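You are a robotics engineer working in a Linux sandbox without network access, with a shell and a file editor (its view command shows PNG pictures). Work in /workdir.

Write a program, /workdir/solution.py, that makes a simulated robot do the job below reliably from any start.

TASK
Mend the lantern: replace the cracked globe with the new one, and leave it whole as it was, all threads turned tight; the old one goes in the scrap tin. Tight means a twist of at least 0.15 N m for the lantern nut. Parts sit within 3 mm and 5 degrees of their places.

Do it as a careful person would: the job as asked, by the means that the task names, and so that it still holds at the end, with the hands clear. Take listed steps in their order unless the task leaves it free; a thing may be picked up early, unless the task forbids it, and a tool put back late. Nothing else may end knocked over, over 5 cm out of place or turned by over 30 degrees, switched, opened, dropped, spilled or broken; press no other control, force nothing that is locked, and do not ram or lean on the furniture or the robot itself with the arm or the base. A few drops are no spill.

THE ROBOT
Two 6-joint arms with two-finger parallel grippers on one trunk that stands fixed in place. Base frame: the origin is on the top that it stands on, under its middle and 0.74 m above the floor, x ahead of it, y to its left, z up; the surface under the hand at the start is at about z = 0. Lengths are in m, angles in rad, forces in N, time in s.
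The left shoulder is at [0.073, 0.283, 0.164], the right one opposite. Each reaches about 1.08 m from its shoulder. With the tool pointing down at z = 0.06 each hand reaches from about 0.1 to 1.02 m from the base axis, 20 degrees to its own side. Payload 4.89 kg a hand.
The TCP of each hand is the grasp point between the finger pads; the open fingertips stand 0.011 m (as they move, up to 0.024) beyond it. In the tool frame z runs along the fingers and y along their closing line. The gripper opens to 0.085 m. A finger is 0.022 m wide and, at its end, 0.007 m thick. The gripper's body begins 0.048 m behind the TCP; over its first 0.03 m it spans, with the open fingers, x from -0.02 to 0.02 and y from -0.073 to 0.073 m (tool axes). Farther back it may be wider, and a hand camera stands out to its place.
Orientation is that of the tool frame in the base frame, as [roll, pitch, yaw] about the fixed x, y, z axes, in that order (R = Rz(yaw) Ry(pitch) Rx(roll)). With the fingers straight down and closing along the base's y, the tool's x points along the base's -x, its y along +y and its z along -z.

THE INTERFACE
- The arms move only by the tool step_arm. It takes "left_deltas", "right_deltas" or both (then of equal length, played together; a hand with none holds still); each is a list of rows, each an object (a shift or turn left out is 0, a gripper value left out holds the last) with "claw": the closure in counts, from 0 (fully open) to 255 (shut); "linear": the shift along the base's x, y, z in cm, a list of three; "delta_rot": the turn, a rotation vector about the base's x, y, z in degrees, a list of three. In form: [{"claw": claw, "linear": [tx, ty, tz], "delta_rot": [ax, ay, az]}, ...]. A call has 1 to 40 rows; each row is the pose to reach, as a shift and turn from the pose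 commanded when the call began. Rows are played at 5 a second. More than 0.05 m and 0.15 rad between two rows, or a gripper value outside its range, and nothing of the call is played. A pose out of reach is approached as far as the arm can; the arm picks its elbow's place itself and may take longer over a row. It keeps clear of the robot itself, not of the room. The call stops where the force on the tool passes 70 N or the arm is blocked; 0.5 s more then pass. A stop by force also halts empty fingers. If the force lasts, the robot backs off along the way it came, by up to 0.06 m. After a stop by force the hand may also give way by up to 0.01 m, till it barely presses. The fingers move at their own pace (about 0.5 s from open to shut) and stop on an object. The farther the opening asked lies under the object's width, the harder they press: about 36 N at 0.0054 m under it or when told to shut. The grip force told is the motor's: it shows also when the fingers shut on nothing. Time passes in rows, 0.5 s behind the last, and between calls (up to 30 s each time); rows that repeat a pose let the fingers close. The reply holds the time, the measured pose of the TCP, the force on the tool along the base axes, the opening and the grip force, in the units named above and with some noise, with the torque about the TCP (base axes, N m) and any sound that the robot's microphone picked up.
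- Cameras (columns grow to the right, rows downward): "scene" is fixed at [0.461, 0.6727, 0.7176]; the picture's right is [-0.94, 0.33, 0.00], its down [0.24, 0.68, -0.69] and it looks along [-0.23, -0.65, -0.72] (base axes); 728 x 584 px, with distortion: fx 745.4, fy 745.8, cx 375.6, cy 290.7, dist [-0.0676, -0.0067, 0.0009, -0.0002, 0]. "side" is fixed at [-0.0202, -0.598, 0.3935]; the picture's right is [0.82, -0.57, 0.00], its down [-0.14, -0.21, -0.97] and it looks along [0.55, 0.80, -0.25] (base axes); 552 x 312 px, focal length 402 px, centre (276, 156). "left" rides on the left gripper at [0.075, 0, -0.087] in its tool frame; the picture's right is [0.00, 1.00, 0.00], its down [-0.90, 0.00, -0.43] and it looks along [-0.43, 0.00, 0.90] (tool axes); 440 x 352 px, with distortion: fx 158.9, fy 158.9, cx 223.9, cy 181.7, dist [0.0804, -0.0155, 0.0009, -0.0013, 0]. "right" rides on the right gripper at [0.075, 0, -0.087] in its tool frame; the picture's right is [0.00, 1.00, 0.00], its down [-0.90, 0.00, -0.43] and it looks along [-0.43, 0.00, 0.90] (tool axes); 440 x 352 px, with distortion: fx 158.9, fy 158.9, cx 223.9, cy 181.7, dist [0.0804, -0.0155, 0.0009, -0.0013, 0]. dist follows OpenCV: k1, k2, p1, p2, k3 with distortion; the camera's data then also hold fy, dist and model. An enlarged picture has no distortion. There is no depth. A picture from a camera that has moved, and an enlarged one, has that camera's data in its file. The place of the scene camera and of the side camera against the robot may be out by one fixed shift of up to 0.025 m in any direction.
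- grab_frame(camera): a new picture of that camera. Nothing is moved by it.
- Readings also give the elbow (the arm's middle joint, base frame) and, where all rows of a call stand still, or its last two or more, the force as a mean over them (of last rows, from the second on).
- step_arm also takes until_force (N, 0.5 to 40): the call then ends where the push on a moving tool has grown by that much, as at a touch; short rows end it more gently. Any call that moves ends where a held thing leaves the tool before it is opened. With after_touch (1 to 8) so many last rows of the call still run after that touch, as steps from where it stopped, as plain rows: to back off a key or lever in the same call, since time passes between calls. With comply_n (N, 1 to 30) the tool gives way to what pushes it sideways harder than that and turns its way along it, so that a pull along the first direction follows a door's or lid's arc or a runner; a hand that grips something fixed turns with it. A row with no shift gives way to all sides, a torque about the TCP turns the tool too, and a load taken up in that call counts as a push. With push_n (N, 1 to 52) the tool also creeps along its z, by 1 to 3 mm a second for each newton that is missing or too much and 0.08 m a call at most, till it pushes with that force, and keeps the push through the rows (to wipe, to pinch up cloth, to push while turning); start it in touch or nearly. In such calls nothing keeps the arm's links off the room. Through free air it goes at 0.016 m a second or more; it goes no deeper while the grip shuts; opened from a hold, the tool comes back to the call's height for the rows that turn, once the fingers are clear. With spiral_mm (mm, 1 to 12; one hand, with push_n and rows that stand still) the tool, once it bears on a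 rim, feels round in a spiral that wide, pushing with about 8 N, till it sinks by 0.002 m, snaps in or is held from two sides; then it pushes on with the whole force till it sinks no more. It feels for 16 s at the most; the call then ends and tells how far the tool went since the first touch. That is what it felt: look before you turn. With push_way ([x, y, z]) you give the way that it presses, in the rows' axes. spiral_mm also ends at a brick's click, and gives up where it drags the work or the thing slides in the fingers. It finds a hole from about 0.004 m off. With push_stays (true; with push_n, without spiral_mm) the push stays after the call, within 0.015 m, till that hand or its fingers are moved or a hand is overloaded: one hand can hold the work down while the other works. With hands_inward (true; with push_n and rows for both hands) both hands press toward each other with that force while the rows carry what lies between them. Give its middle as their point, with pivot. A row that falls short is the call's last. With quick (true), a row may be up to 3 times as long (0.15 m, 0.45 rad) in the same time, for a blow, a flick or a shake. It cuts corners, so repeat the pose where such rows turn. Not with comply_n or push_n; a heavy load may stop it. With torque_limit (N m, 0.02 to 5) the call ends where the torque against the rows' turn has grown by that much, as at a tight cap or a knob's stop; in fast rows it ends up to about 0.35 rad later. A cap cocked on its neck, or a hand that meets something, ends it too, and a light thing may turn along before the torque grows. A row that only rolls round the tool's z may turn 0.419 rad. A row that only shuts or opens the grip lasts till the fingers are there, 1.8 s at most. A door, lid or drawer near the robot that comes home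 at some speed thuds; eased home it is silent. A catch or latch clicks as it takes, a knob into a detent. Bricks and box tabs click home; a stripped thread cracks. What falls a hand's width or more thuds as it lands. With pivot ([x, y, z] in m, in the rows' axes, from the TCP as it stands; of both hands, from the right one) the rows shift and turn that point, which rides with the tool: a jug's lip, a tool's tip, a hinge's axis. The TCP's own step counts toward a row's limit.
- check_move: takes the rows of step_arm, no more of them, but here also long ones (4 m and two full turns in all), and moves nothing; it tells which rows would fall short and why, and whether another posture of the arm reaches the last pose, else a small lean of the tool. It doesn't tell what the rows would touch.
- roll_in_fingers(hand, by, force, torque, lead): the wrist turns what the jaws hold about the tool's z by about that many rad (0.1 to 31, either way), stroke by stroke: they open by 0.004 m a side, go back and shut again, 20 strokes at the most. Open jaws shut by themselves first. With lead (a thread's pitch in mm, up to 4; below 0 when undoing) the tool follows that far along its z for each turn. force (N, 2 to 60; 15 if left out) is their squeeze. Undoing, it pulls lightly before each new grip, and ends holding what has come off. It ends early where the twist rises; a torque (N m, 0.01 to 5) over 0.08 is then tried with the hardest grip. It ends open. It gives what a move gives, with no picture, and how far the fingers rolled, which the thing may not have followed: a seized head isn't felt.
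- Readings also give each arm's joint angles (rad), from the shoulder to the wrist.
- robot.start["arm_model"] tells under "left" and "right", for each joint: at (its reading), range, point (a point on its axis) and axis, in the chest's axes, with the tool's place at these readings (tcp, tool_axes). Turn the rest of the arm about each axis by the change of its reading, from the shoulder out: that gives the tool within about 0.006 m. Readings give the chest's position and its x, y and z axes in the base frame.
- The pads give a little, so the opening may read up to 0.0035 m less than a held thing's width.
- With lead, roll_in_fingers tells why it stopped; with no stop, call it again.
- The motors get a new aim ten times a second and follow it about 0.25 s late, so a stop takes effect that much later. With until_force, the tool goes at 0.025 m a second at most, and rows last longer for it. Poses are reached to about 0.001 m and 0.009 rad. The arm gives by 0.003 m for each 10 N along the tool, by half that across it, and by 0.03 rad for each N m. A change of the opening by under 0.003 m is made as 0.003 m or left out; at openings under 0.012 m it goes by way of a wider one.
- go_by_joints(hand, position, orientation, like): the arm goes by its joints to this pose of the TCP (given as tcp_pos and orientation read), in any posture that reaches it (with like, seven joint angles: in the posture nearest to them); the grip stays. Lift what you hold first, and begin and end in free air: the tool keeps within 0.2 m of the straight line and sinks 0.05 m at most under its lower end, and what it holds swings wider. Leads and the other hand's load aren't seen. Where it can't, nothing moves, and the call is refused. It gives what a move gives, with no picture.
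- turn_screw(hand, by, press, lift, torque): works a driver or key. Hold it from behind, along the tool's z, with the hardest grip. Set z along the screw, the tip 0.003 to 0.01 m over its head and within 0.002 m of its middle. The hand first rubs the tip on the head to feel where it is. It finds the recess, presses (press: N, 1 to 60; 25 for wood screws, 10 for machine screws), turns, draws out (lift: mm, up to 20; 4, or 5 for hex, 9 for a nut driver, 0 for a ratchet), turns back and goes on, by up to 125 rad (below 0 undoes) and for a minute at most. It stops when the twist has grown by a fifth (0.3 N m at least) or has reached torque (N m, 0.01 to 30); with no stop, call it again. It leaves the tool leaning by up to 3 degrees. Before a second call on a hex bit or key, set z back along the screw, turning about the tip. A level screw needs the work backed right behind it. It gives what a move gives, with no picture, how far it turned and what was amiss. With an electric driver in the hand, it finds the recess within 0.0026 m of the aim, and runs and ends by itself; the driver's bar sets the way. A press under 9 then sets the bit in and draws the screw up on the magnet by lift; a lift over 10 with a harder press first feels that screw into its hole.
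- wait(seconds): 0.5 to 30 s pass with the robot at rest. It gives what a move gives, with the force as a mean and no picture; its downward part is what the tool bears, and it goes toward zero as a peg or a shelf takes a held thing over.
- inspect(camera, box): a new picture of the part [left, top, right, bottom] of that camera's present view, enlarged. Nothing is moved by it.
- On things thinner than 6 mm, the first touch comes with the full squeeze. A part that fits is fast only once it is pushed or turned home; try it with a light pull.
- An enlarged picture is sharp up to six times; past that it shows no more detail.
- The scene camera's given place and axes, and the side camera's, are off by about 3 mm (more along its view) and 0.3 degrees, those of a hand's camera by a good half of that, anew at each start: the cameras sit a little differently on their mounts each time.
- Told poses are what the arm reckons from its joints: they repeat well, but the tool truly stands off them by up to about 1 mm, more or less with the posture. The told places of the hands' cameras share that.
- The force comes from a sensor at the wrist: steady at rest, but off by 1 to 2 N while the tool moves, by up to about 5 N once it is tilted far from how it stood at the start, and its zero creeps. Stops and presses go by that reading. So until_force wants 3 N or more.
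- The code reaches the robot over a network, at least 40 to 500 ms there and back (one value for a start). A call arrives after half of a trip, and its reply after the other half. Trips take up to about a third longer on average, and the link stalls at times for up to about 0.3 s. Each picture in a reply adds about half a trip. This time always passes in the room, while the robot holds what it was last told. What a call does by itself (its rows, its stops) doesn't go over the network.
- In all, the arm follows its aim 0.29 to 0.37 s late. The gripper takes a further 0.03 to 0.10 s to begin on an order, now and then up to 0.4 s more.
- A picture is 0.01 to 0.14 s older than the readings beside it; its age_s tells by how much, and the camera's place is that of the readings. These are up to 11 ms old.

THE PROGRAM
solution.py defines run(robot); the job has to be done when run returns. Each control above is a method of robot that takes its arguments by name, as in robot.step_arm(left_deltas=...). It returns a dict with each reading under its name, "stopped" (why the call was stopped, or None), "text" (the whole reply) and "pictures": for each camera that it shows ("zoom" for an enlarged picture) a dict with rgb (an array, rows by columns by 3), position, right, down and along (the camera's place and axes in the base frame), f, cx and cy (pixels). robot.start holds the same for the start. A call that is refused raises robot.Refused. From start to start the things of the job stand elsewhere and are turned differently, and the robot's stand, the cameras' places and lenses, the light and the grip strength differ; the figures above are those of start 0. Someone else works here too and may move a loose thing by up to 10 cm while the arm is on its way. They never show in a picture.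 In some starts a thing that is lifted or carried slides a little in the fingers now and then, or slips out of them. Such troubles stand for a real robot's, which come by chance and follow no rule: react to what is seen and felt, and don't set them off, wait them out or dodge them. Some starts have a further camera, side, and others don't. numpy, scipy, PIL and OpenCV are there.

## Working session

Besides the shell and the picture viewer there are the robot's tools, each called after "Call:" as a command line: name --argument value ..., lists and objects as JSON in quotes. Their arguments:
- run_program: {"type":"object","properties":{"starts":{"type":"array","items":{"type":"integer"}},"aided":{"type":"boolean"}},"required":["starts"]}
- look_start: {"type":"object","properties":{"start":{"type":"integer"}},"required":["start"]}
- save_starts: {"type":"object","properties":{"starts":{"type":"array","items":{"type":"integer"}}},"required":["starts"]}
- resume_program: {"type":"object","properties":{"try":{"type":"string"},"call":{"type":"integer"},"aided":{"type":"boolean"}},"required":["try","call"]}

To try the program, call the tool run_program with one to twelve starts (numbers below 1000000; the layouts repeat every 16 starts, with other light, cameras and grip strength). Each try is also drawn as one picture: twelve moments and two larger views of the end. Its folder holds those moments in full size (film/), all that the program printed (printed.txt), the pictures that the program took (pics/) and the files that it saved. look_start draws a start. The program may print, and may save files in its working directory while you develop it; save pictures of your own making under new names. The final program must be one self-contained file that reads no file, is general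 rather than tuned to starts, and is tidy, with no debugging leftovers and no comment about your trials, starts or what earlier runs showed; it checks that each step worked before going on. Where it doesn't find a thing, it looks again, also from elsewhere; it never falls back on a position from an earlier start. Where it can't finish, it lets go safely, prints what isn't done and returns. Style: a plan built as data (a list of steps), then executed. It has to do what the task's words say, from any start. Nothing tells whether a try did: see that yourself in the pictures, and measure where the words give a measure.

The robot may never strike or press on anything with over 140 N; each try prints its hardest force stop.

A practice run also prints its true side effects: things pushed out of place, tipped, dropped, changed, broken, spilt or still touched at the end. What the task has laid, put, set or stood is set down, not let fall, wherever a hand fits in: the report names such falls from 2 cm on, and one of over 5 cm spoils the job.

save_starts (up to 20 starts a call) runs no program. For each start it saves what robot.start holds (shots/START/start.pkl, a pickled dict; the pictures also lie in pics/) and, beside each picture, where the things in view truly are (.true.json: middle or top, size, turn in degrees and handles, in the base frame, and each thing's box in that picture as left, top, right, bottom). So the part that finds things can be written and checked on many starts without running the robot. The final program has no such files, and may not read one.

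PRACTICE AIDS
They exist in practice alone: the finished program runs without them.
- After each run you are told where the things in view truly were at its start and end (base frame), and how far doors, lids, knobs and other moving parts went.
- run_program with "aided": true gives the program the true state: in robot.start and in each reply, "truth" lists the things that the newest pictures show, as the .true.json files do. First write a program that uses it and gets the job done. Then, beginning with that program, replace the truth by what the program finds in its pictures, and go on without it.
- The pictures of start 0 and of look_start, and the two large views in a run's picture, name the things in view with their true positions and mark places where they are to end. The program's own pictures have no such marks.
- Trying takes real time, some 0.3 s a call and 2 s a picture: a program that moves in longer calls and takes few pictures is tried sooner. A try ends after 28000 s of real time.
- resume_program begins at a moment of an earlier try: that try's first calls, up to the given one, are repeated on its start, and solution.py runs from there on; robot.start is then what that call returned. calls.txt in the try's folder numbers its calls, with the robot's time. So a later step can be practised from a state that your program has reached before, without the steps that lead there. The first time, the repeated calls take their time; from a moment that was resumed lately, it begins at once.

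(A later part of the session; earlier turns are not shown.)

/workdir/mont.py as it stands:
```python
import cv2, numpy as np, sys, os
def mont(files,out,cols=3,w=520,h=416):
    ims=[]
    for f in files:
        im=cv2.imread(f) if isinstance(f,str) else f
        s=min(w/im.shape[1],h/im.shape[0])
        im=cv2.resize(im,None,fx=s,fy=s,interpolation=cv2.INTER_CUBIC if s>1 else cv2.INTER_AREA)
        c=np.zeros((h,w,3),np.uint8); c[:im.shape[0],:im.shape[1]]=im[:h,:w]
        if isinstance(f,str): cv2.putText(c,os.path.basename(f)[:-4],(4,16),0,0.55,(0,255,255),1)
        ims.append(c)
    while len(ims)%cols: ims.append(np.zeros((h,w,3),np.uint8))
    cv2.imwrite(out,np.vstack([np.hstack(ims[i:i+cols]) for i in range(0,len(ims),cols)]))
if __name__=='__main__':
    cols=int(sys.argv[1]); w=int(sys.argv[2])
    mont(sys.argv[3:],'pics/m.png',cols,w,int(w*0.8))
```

Call:
run_program --starts '[0,1,2,3,4,5,7,8]' --aided true

```text
start 0: the program ran to its end; ended at 87 s after 52 calls; force stops 0; side effects: none; picture: runs/009_start0/film.png
truly, at the start (base frame, m): lantern tank middle [0.344, 0.1, 0.086], turned -87.0 degrees; globe middle [0.353, 0.223, 0.057], turned -146.0 degrees; lantern hood middle [0.344, 0.1, 0.17], turned -87.0 degrees; lantern nut middle [0.341, 0.148, 0.155], turned -87.0 degrees; lantern nut middle [0.346, 0.052, 0.155], turned -87.0 degrees; cracked globe middle [0.344, 0.1, 0.097], turned -87.0 degrees; scrap tin top [0.331, -0.097, 0.016], turned -89.0 degrees; lantern leaflet middle [0.586, 0.045, 0.133], turned -94.0 degrees; left sixth garden window middle [0.83, -0.118, 0.229], turned to 0.0 degrees (shut 0.0, open 70.0); right fifth garden window middle [0.83, 0.468, 0.229], turned to 0.0 degrees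 (shut 0.0, open 70.0); scrap tin middle [0.331, -0.097, 0.025], turned -89.0 degrees; lantern work board middle [0.307, 0.112, 0.006], turned -89.0 degrees
truly, at the end (base frame, m): lantern tank middle [0.344, 0.1, 0.086], turned -87.0 degrees; globe middle [0.354, 0.224, 0.057], turned -145.0 degrees; lantern hood middle [0.344, 0.1, 0.17], turned -87.0 degrees; lantern nut middle [0.341, 0.148, 0.155], turned -87.0 degrees; lantern nut middle [0.347, 0.052, 0.155], turned -87.0 degrees; cracked globe middle [0.344, 0.1, 0.097], turned -87.0 degrees; scrap tin top [0.331, -0.097, 0.016], turned -89.0 degrees; lantern work board middle [0.307, 0.112, 0.006], turned -89.0 degrees; lantern leaflet middle [0.586, 0.045, 0.133], turned -94.0 degrees; scrap tin middle [0.331, -0.097, 0.025], turned -89.0 degrees; right sixth garden window middle [0.83, -0.632, 0.229], turned to 0.0 degrees (shut 0.0, open 70.0)
truly, parts that move: left sixth garden window turns from 0 (shut) to 70 (open) degrees: 0 at the start, 0 to 0 on the way, 0 at the end; right fifth garden window turns from 0 (shut) to 70 (open) degrees: 0 at the start, 0 to 0 on the way, 0 at the end; right sixth garden window turns from 0 (shut) to 70 (open) degrees: 0 at the start, 0 to 0 on the way, 0 at the end
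move t=4.1 p=[0.4997, -0.4497, 0.38] yaw=0.0 F=[0.0, 0.0, 0.0] M=[0.01, 0.02, 0.0] w=0.0852 g=0.1 stop=None
      T lantern tank [0.344, 0.1, 0.086] -87.0 0 [0.012, 0.16]
      T globe [0.353, 0.223, 0.057] -146.0 0 [0.012, 0.102]
      T globe [0.353, 0.223, 0.057] -146.0 0 [0.012, 0.102]
  hand [0.3532, 0.2228, 0.255] 0.0532
      T globe [0.354, 0.223, 0.217] -146.0 0 [0.172, 0.262]
      T globe [0.353, 0.223, 0.057] -146.0 0 [0.012, 0.102]
  hand [0.353, 0.2226, 0.2546] 0.0532
      T globe [0.353, 0.223, 0.216] -146.0 0 [0.171, 0.261]
      T globe [0.353, 0.223, 0.057] -146.0 0 [0.012, 0.102]
  hand [0.3525, 0.2228, 0.2549] 0.0532
      T globe [0.353, 0.223, 0.217] -145.0 0 [0.172, 0.262]

start 1: the program ran to its end; ended at 87 s after 52 calls; force stops 0; side effects: none; picture: runs/009_start1/film.png
truly, at the start (base frame, m): lantern tank middle [0.373, -0.008, 0.086], turned -110.0 degrees; globe middle [0.404, 0.181, 0.057], turned -8.0 degrees; lantern hood middle [0.373, -0.008, 0.17], turned -110.0 degrees; lantern nut middle [0.389, 0.037, 0.155], turned -110.0 degrees; lantern nut middle [0.357, -0.054, 0.155], turned -110.0 degrees; cracked globe middle [0.373, -0.008, 0.097], turned -110.0 degrees; scrap tin top [0.358, -0.173, 0.016], turned -93.0 degrees; scrap tin middle [0.358, -0.173, 0.025], turned -93.0 degrees; lantern leaflet middle [0.655, -0.049, 0.133], turned -87.0 degrees; right fifth garden window middle [0.88, 0.418, 0.229], turned to 0.0 degrees (shut 0.0, open 70.0); left sixth garden window middle [0.88, -0.168, 0.229], turned to 0.0 degrees (shut 0.0, open 70.0); lantern work board middle [0.35, 0.038, 0.006], turned -93.0 degrees
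truly, at the end (base frame, m): lantern tank middle [0.373, -0.008, 0.086], turned -110.0 degrees; globe middle [0.404, 0.181, 0.057], turned -8.0 degrees; lantern hood middle [0.373, -0.008, 0.17], turned -110.0 degrees; lantern nut middle [0.389, 0.037, 0.155], turned -110.0 degrees; lantern nut middle [0.357, -0.054, 0.155], turned -110.0 degrees; cracked globe middle [0.373, -0.008, 0.097], turned -110.0 degrees; scrap tin top [0.358, -0.173, 0.016], turned -93.0 degrees; lantern work board middle [0.35, 0.038, 0.006], turned -93.0 degrees; lantern leaflet middle [0.655, -0.049, 0.133], turned -87.0 degrees; scrap tin middle [0.358, -0.173, 0.025], turned -93.0 degrees
truly, parts that move: right fifth garden window turns from 0 (shut) to 70 (open) degrees: 0 at the start, 0 to 0 on the way, 0 at the end; left sixth garden window turns from 0 (shut) to 70 (open) degrees: 0 at the start, 0 to 0 on the way, 0 at the end
move t=3.0 p=[0.5002, -0.4504, 0.3801] yaw=0.0 F=[0.2, 0.3, 0.4] M=[-0.05, 0.04, -0.03] w=0.0852 g=0.1 stop=None
      T lantern tank [0.373, -0.008, 0.086] -110.0 0 [0.012, 0.16]
      T globe [0.404, 0.181, 0.057] -8.0 0 [0.012, 0.102]
      T globe [0.404, 0.181, 0.057] -8.0 0 [0.012, 0.102]
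  hand [0.404, 0.1815, 0.2554] 0.054
      T globe [0.404, 0.181, 0.217] -8.0 0 [0.172, 0.262]
      T globe [0.404, 0.181, 0.057] -8.0 0 [0.012, 0.102]
  hand [0.4041, 0.1812, 0.255] 0.054
      T globe [0.404, 0.181, 0.216] -8.0 0 [0.171, 0.262]
      T globe [0.404, 0.182, 0.057] -8.0 0 [0.012, 0.102]
  hand [0.4038, 0.1817, 0.2544] 0.054
      T globe [0.404, 0.181, 0.217] -8.0 0 [0.171, 0.262]

start 2: the program ran to its end; ended at 81 s after 52 calls; force stops 0; side effects: none; picture: runs/009_start2/film.png
truly, at the start (base frame, m): lantern tank middle [0.341, 0.049, 0.086], turned -119.0 degrees; globe middle [0.391, 0.187, 0.057], turned 105.0 degrees; lantern hood middle [0.341, 0.049, 0.17], turned -119.0 degrees; lantern nut middle [0.364, 0.091, 0.155], turned -119.0 degrees; lantern nut middle [0.317, 0.007, 0.155], turned -119.0 degrees; cracked globe middle [0.341, 0.049, 0.097], turned -119.0 degrees; scrap tin top [0.321, -0.147, 0.016], turned -92.0 degrees; left sixth garden window middle [0.83, -0.118, 0.229], turned to 0.0 degrees (shut 0.0, open 70.0); lantern leaflet middle [0.599, 0.096, 0.133], turned -91.0 degrees; scrap tin middle [0.321, -0.147, 0.025], turned -92.0 degrees; right fifth garden window middle [0.83, 0.468, 0.229], turned to 0.0 degrees (shut 0.0, open 70.0)
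truly, at the end (base frame, m): lantern tank middle [0.341, 0.049, 0.086], turned -119.0 degrees; globe middle [0.391, 0.186, 0.057], turned 105.0 degrees; lantern hood middle [0.341, 0.049, 0.17], turned -119.0 degrees; lantern nut middle [0.364, 0.091, 0.155], turned -119.0 degrees; lantern nut middle [0.317, 0.007, 0.155], turned -119.0 degrees; cracked globe middle [0.341, 0.049, 0.097], turned -119.0 degrees; scrap tin top [0.321, -0.147, 0.016], turned -92.0 degrees; lantern leaflet middle [0.599, 0.096, 0.133], turned -91.0 degrees; lantern work board middle [0.307, 0.063, 0.006], turned -92.0 degrees; right sixth garden window middle [0.83, -0.632, 0.229], turned to 0.0 degrees (shut 0.0, open 70.0); scrap tin middle [0.321, -0.147, 0.025], turned -92.0 degrees
truly, parts that move: left sixth garden window turns from 0 (shut) to 70 (open) degrees: 0 at the start, 0 to 0 on the way, 0 at the end; right fifth garden window turns from 0 (shut) to 70 (open) degrees: 0 at the start, 0 to 0 on the way, 0 at the end; right sixth garden window turns from 0 (shut) to 70 (open) degrees: 0 at the start, 0 to 0 on the way, 0 at the end
move t=3.3 p=[0.4994, -0.4497, 0.3803] yaw=-0.0 F=[0.1, 0.1, 0.0] M=[-0.02, 0.0, 0.03] w=0.0853 g=0.0 stop=None
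      T lantern tank [0.341, 0.049, 0.086] -119.0 0 [0.012, 0.16]
      T globe [0.391, 0.187, 0.057] 105.0 0 [0.012, 0.102]
      T globe [0.391, 0.187, 0.057] 105.0 0 [0.012, 0.102]
  hand [0.3908, 0.1869, 0.2546] 0.0536
      T globe [0.39, 0.186, 0.216] 105.0 0 [0.171, 0.261]
      T globe [0.391, 0.186, 0.057] 105.0 0 [0.012, 0.102]
  hand [0.3912, 0.1855, 0.2546] 0.0536
      T globe [0.391, 0.186, 0.217] 105.0 0 [0.171, 0.262]
      T globe [0.391, 0.186, 0.057] 105.0 0 [0.012, 0.102]
  hand [0.3904, 0.1865, 0.2549] 0.0536
      T globe [0.39, 0.187, 0.216] 105.0 0 [0.171, 0.261]

start 3: the program ran to its end; ended at 85 s after 52 calls; force stops 0; side effects: none; picture: runs/009_start3/film.png
truly, at the start (base frame, m): lantern tank middle [0.387, 0.216, 0.086], turned -105.0 degrees; globe middle [0.457, 0.345, 0.057], turned 139.0 degrees; lantern hood middle [0.387, 0.216, 0.17], turned -105.0 degrees; lantern nut middle [0.4, 0.262, 0.155], turned -105.0 degrees; lantern nut middle [0.375, 0.169, 0.155], turned -105.0 degrees; cracked globe middle [0.387, 0.216, 0.097], turned -105.0 degrees; scrap tin top [0.352, 0.014, 0.016], turned -14.0 degrees; lantern leaflet middle [0.646, 0.052, 0.133], turned -91.0 degrees; scrap tin middle [0.352, 0.014, 0.025], turned -14.0 degrees; lantern work board middle [0.355, 0.144, 0.006], turned -93.0 degrees; left sixth garden window middle [0.88, -0.068, 0.229], turned to 0.0 degrees (shut 0.0, open 70.0)
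truly, at the end (base frame, m): lantern tank middle [0.387, 0.216, 0.086], turned -105.0 degrees; globe middle [0.457, 0.345, 0.057], turned 138.0 degrees; lantern hood middle [0.387, 0.216, 0.17], turned -105.0 degrees; lantern nut middle [0.4, 0.262, 0.155], turned -105.0 degrees; lantern nut middle [0.375, 0.169, 0.155], turned -105.0 degrees; cracked globe middle [0.387, 0.215, 0.097], turned -105.0 degrees; scrap tin top [0.352, 0.014, 0.016], turned -14.0 degrees; lantern work board middle [0.355, 0.144, 0.006], turned -93.0 degrees; lantern leaflet middle [0.646, 0.052, 0.133], turned -91.0 degrees; scrap tin middle [0.352, 0.014, 0.025], turned -14.0 degrees; right sixth garden window middle [0.88, -0.582, 0.229], turned to 0.0 degrees (shut 0.0, open 70.0)
truly, parts that move: left sixth garden window turns from 0 (shut) to 70 (open) degrees: 0 at the start, 0 to 0 on the way, 0 at the end; right sixth garden window turns from 0 (shut) to 70 (open) degrees: 0 at the start, 0 to 0 on the way, 0 at the end
move t=4.4 p=[0.5, -0.4502, 0.3798] yaw=0.0 F=[-0.2, 0.2, 0.0] M=[-0.04, -0.02, 0.01] w=0.0853 g=0.0 stop=None
      T lantern tank [0.387, 0.216, 0.086] -105.0 0 [0.012, 0.16]
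      T globe [0.457, 0.345, 0.057] 139.0 0 [0.012, 0.102]
      T globe [0.457, 0.345, 0.057] 139.0 0 [0.012, 0.102]
  hand [0.4568, 0.3447, 0.255] 0.0527
      T globe [0.457, 0.345, 0.217] 139.0 0 [0.172, 0.262]
      T globe [0.457, 0.346, 0.057] 139.0 0 [0.012, 0.102]
  hand [0.4563, 0.3453, 0.255] 0.0524
      T globe [0.456, 0.345, 0.217] 139.0 0 [0.172, 0.262]
      T globe [0.457, 0.345, 0.057] 138.0 0 [0.012, 0.102]
  hand [0.4568, 0.3453, 0.2552] 0.0524
      T globe [0.457, 0.345, 0.216] 138.0 0 [0.171, 0.261]

start 4: the program ran to its end; ended at 92 s after 52 calls; force stops 0; side effects: none; picture: runs/009_start4/film.png
truly, at the start (base frame, m): lantern tank middle [0.295, 0.047, 0.086], turned -103.0 degrees; globe middle [0.284, 0.182, 0.057], turned -59.0 degrees; lantern hood middle [0.295, 0.047, 0.17], turned -103.0 degrees; lantern nut middle [0.306, 0.094, 0.155], turned -103.0 degrees; lantern nut middle [0.284, 0.0, 0.155], turned -103.0 degrees; cracked globe middle [0.295, 0.047, 0.097], turned -103.0 degrees; scrap tin top [0.303, -0.163, 0.016], turned -125.0 degrees; lantern leaflet middle [0.586, -0.073, 0.133], turned -93.0 degrees; right fifth garden window middle [0.83, 0.368, 0.229], turned to 0.0 degrees (shut 0.0, open 70.0); scrap tin middle [0.303, -0.163, 0.025], turned -125.0 degrees; left sixth garden window middle [0.83, -0.218, 0.229], turned to 0.0 degrees (shut 0.0, open 70.0); lantern work board middle [0.307, -0.031, 0.006], turned -90.0 degrees
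truly, at the end (base frame, m): lantern tank middle [0.295, 0.047, 0.086], turned -103.0 degrees; globe middle [0.346, 0.239, 0.057], turned -50.0 degrees; lantern hood middle [0.295, 0.047, 0.17], turned -103.0 degrees; lantern nut middle [0.306, 0.094, 0.155], turned -103.0 degrees; lantern nut middle [0.284, 0.0, 0.155], turned -103.0 degrees; cracked globe middle [0.295, 0.047, 0.097], turned -103.0 degrees; scrap tin top [0.303, -0.163, 0.016], turned -125.0 degrees; lantern work board middle [0.307, -0.031, 0.006], turned -90.0 degrees; lantern leaflet middle [0.586, -0.073, 0.133], turned -93.0 degrees; left sixth garden window middle [0.83, -0.218, 0.229], turned to 0.0 degrees (shut 0.0, open 70.0)
truly, parts that move: right fifth garden window turns from 0 (shut) to 70 (open) degrees: 0 at the start, 0 to 0 on the way, 0 at the end; left sixth garden window turns from 0 (shut) to 70 (open) degrees: 0 at the start, 0 to 0 on the way, 0 at the end
move t=4.0 p=[0.5, -0.4502, 0.3795] yaw=0.0 F=[-0.8, -0.1, -0.3] M=[-0.01, -0.11, 0.01] w=0.0851 g=0.1 stop=None
      T lantern tank [0.295, 0.047, 0.086] -103.0 0 [0.012, 0.16]
      T globe [0.284, 0.182, 0.057] -59.0 0 [0.012, 0.102]
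      T globe [0.284, 0.182, 0.057] -59.0 0 [0.012, 0.102]
  hand [0.2845, 0.1818, 0.2549] 0.0541
      T globe [0.284, 0.184, 0.217] -60.0 7 [0.167, 0.266]
      T globe [0.283, 0.19, 0.057] -60.0 0 [0.012, 0.102]
  hand [0.2832, 0.19, 0.2549] 0.0535
      T globe [0.283, 0.19, 0.216] -60.0 0 [0.171, 0.261]
      T globe [0.346, 0.239, 0.057] -50.0 0 [0.012, 0.102]
  hand [0.3458, 0.2386, 0.2544] 0.0535
      T globe [0.346, 0.239, 0.216] -50.0 0 [0.171, 0.261]

start 5: the program ran to its end; ended at 97 s after 52 calls; force stops 0; side effects: none; picture: runs/009_start5/film.png
truly, at the start (base frame, m): lantern tank middle [0.354, 0.235, 0.086], turned -123.0 degrees; globe middle [0.353, 0.393, 0.057], turned -63.0 degrees; lantern hood middle [0.355, 0.235, 0.17], turned -123.0 degrees; lantern nut middle [0.38, 0.276, 0.155], turned -123.0 degrees; lantern nut middle [0.328, 0.195, 0.155], turned -123.0 degrees; cracked globe middle [0.354, 0.235, 0.097], turned -123.0 degrees; scrap tin top [0.384, -0.007, 0.016], turned -91.0 degrees; right sixth garden window middle [0.88, -0.482, 0.229], turned to 0.0 degrees (shut 0.0, open 70.0); left sixth garden window middle [0.88, 0.032, 0.229], turned to 0.0 degrees (shut 0.0, open 70.0); right fifth garden window middle [0.88, 0.618, 0.229], turned to 0.0 degrees (shut 0.0, open 70.0)
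truly, at the end (base frame, m): lantern tank middle [0.354, 0.235, 0.086], turned -123.0 degrees; globe middle [0.353, 0.393, 0.057], turned -66.0 degrees; lantern hood middle [0.355, 0.235, 0.17], turned -123.0 degrees; lantern nut middle [0.38, 0.276, 0.155], turned -123.0 degrees; lantern nut middle [0.328, 0.195, 0.155], turned -123.0 degrees; cracked globe middle [0.354, 0.235, 0.097], turned -123.0 degrees; scrap tin top [0.384, -0.007, 0.016], turned -91.0 degrees; lantern work board middle [0.366, 0.203, 0.006], turned -90.0 degrees; lantern leaflet middle [0.663, 0.207, 0.133], turned -92.0 degrees; right sixth garden window middle [0.88, -0.482, 0.229], turned to 0.0 degrees (shut 0.0, open 70.0)
truly, parts that move: right sixth garden window turns from 0 (shut) to 70 (open) degrees: 0 at the start, 0 to 0 on the way, 0 at the end; left sixth garden window turns from 0 (shut) to 70 (open) degrees: 0 at the start, 0 to 0 on the way, 0 at the end; right fifth garden window turns from 0 (shut) to 70 (open) degrees: 0 at the start, 0 to 0 on the way, 0 at the end
move t=3.8 p=[0.5, -0.4501, 0.3802] yaw=-0.1 F=[0.5, 0.4, -0.5] M=[-0.06, 0.11, -0.02] w=0.0851 g=0.2 stop=None
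      T lantern tank [0.354, 0.235, 0.086] -123.0 0 [0.012, 0.16]
      T globe [0.353, 0.393, 0.057] -63.0 0 [0.012, 0.102]
      T globe [0.353, 0.393, 0.057] -63.0 0 [0.012, 0.102]
  hand [0.3528, 0.3928, 0.2549] 0.0541
      T globe [0.353, 0.393, 0.216] -64.0 0 [0.171, 0.261]
      T globe [0.353, 0.393, 0.057] -66.0 0 [0.012, 0.102]
  hand [0.3527, 0.3932, 0.2547] 0.0538
      T globe [0.353, 0.393, 0.216] -66.0 0 [0.171, 0.261]
      T globe [0.353, 0.393, 0.057] -66.0 0 [0.012, 0.102]
  hand [0.3526, 0.3933, 0.2553] 0.0538
      T globe [0.353, 0.393, 0.217] -66.0 0 [0.172, 0.262]

start 7: the program ran to its end; ended at 87 s after 52 calls; force stops 0; side effects: none; picture: runs/009_start7/film.png
truly, at the start (base frame, m): lantern tank middle [0.286, 0.122, 0.086], turned -106.0 degrees; globe middle [0.326, 0.256, 0.057], turned 73.0 degrees; lantern hood middle [0.286, 0.122, 0.17], turned -106.0 degrees; lantern nut middle [0.299, 0.168, 0.155], turned -106.0 degrees; lantern nut middle [0.272, 0.076, 0.155], turned -106.0 degrees; cracked globe middle [0.286, 0.122, 0.097], turned -106.0 degrees; scrap tin top [0.316, -0.108, 0.016], turned -92.0 degrees; left sixth garden window middle [0.83, -0.069, 0.229], turned to 0.0 degrees (shut 0.0, open 70.0); lantern leaflet middle [0.569, 0.179, 0.133], turned -92.0 degrees; scrap tin middle [0.316, -0.108, 0.025], turned -92.0 degrees; lantern work board middle [0.304, 0.103, 0.006], turned -92.0 degrees
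truly, at the end (base frame, m): lantern tank middle [0.286, 0.122, 0.086], turned -106.0 degrees; globe middle [0.325, 0.256, 0.057], turned 73.0 degrees; lantern hood middle [0.286, 0.122, 0.17], turned -106.0 degrees; lantern nut middle [0.299, 0.168, 0.155], turned -106.0 degrees; lantern nut middle [0.272, 0.076, 0.155], turned -106.0 degrees; cracked globe middle [0.286, 0.122, 0.097], turned -106.0 degrees; scrap tin top [0.316, -0.108, 0.016], turned -92.0 degrees; lantern work board middle [0.304, 0.103, 0.006], turned -92.0 degrees; lantern leaflet middle [0.569, 0.179, 0.133], turned -92.0 degrees; right sixth garden window middle [0.83, -0.582, 0.229], turned to 0.0 degrees (shut 0.0, open 70.0); scrap tin middle [0.316, -0.108, 0.025], turned -92.0 degrees
truly, parts that move: left sixth garden window turns from 0 (shut) to 70 (open) degrees: 0 at the start, 0 to 0 on the way, 0 at the end; right sixth garden window turns from 0 (shut) to 70 (open) degrees: 0 at the start, 0 to 0 on the way, 0 at the end
move t=4.2 p=[0.4998, -0.4501, 0.3798] yaw=0.0 F=[0.6, 0.4, 0.2] M=[-0.04, 0.12, 0.0] w=0.0851 g=0.0 stop=None
      T lantern tank [0.286, 0.122, 0.086] -106.0 0 [0.012, 0.16]
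      T globe [0.326, 0.256, 0.057] 73.0 0 [0.012, 0.102]
      T globe [0.326, 0.256, 0.057] 73.0 0 [0.012, 0.102]
  hand [0.3252, 0.2563, 0.2545] 0.054
      T globe [0.325, 0.256, 0.216] 73.0 0 [0.171, 0.261]
      T globe [0.326, 0.256, 0.057] 73.0 0 [0.012, 0.102]
  hand [0.3259, 0.2556, 0.2545] 0.054
      T globe [0.326, 0.255, 0.216] 73.0 0 [0.171, 0.261]
      T globe [0.326, 0.255, 0.057] 73.0 0 [0.012, 0.102]
  hand [0.3261, 0.2554, 0.2545] 0.054
      T globe [0.326, 0.256, 0.216] 73.0 0 [0.171, 0.261]

start 8: the program ran to its end; ended at 89 s after 50 calls; force stops 0; side effects: none; picture: runs/009_start8/film.png
truly, at the start (base frame, m): lantern tank middle [0.385, 0.051, 0.086], turned -110.0 degrees; globe middle [0.455, 0.203, 0.057], turned 18.0 degrees; lantern hood middle [0.385, 0.051, 0.17], turned -110.0 degrees; lantern nut middle [0.401, 0.096, 0.155], turned -110.0 degrees; lantern nut middle [0.369, 0.006, 0.155], turned -110.0 degrees; cracked globe middle [0.385, 0.051, 0.097], turned -110.0 degrees; scrap tin top [0.384, -0.208, 0.016], turned -90.0 degrees; right fifth garden window middle [0.88, 0.418, 0.229], turned to 0.0 degrees (shut 0.0, open 70.0); scrap tin middle [0.384, -0.208, 0.025], turned -90.0 degrees; lantern leaflet middle [0.626, -0.003, 0.133], turned -93.0 degrees; lantern work board middle [0.362, 0.002, 0.006], turned -90.0 degrees
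truly, at the end (base frame, m): lantern tank middle [0.385, 0.051, 0.086], turned -110.0 degrees; globe middle [0.434, 0.253, 0.057], turned 16.0 degrees; lantern hood middle [0.385, 0.051, 0.17], turned -110.0 degrees; lantern nut middle [0.401, 0.096, 0.155], turned -110.0 degrees; lantern nut middle [0.369, 0.006, 0.155], turned -110.0 degrees; cracked globe middle [0.385, 0.051, 0.097], turned -110.0 degrees; scrap tin top [0.384, -0.208, 0.016], turned -90.0 degrees; lantern leaflet middle [0.626, -0.003, 0.133], turned -93.0 degrees; lantern work board middle [0.362, 0.002, 0.006], turned -90.0 degrees
truly, parts that move: right fifth garden window turns from 0 (shut) to 70 (open) degrees: 0 at the start, 0 to 0 on the way, 0 at the end
move t=4.3 p=[0.4999, -0.4504, 0.3798] yaw=0.0 F=[-0.5, 0.4, 0.5] M=[-0.08, -0.05, -0.01] w=0.0853 g=0.1 stop=None
      T lantern tank [0.385, 0.051, 0.086] -110.0 0 [0.012, 0.16]
      T globe [0.455, 0.203, 0.057] 18.0 0 [0.012, 0.102]
      T globe [0.455, 0.203, 0.057] 18.0 0 [0.012, 0.102]
  hand [0.4549, 0.2029, 0.255] 0.0505
      T globe [0.435, 0.254, 0.057] 16.0 0 [0.012, 0.102]
      T globe [0.435, 0.254, 0.057] 16.0 0 [0.012, 0.102]
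      T globe [0.435, 0.254, 0.057] 16.0 0 [0.012, 0.102]
  hand [0.4347, 0.2536, 0.2552] 0.0539
      T globe [0.435, 0.253, 0.217] 16.0 0 [0.172, 0.262]
      T globe [0.434, 0.254, 0.057] 16.0 0 [0.012, 0.102]
  hand [0.4336, 0.2539, 0.255] 0.0539
      T globe [0.433, 0.254, 0.216] 16.0 0 [0.171, 0.261]
```

```bash
cd /workdir; python3 - <<'E'
import pickle,cv2,numpy as np
from mont import mont
ims=[]
for tag in ('survey','held0'):
  for s in (0,1,2,3,4,5,7,8):
    d=pickle.load(open(f'runs/009_start{s}/pk_{tag}.pkl','rb'))
    im=d['pic']['rgb'][:,:,::-1].copy(); cv2.putText(im,str(s),(5,25),0,0.8,(0,255,255),2); ims.append(im)
mont(ims,'pics/m.png',4,440,352)
E
```

```text
(no output)
```

View /workdir/pics/m.png

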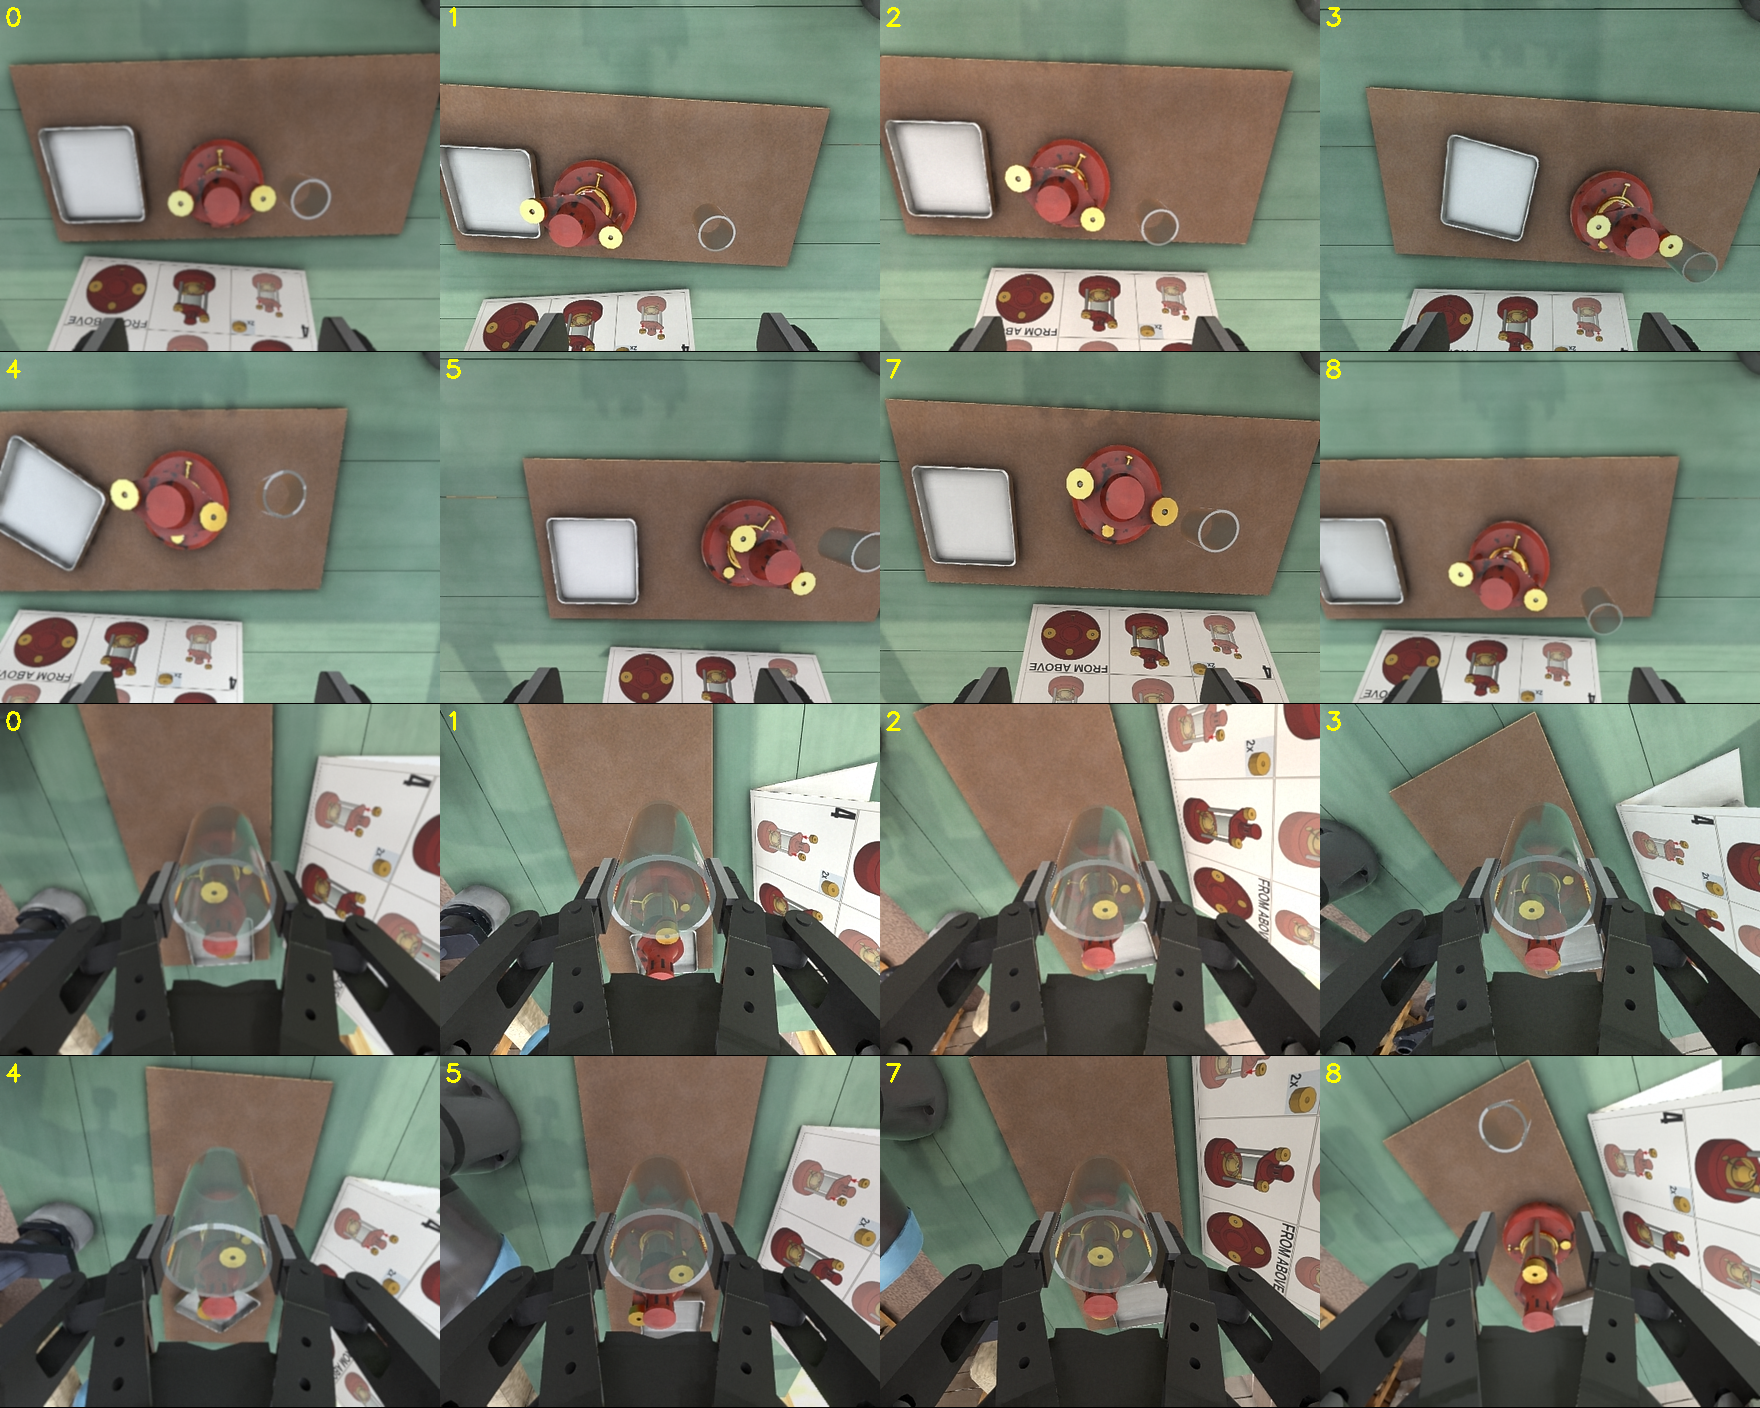

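```bash
cd /workdir; cat > vis0.py <<'E'
import numpy as np, cv2, pickle
from scipy.spatial.transform import Rotation as Rot
def top(pic,c,z,half,res):
    n=int(2*half/res); g=(np.arange(n)-(n-1)/2)*res
    X,Y=np.meshgrid(c[0]+g,c[1]+g,indexing='ij')
    d=np.stack([X,Y,np.full_like(X,z)],-1)-pic['position']
    w=d@pic['along']; u=pic['cx']+pic['f']*(d@pic['right'])/w; v=pic['cy']+pic['f']*(d@pic['down'])/w
    return cv2.remap(pic['rgb'][:,:,::-1].copy(),u.astype('f4'),v.astype('f4'),cv2.INTER_CUBIC)
L=lambda t,r='007_start0':pickle.load(open(f'runs/{r}/pk_{t}.pkl','rb'))
E
python3 - <<'E'
from vis0 import *
from mont import mont
ims=[top(L('hoodpark')['pic'],(0.341,0.339),0.0155,0.07,0.0002),top(L('rods')['pic'],(0.344,0.1),0.06,0.07,0.0002),
 top(L('hood')['pic'],(0.344,0.148),0.16,0.014,0.00004),top(L('nuthand0')['pic'],(0.346,0.052),0.16,0.014,0.00004),top(L('rods')['pic'],(0.344,0.148),0.16,0.014,0.00004), top(L('old')['pic'],(0.344,0.1),0.142,0.035,0.0001)]
mont(ims,'pics/m.png',3,600,600)
E
```

```text
(no output)
```

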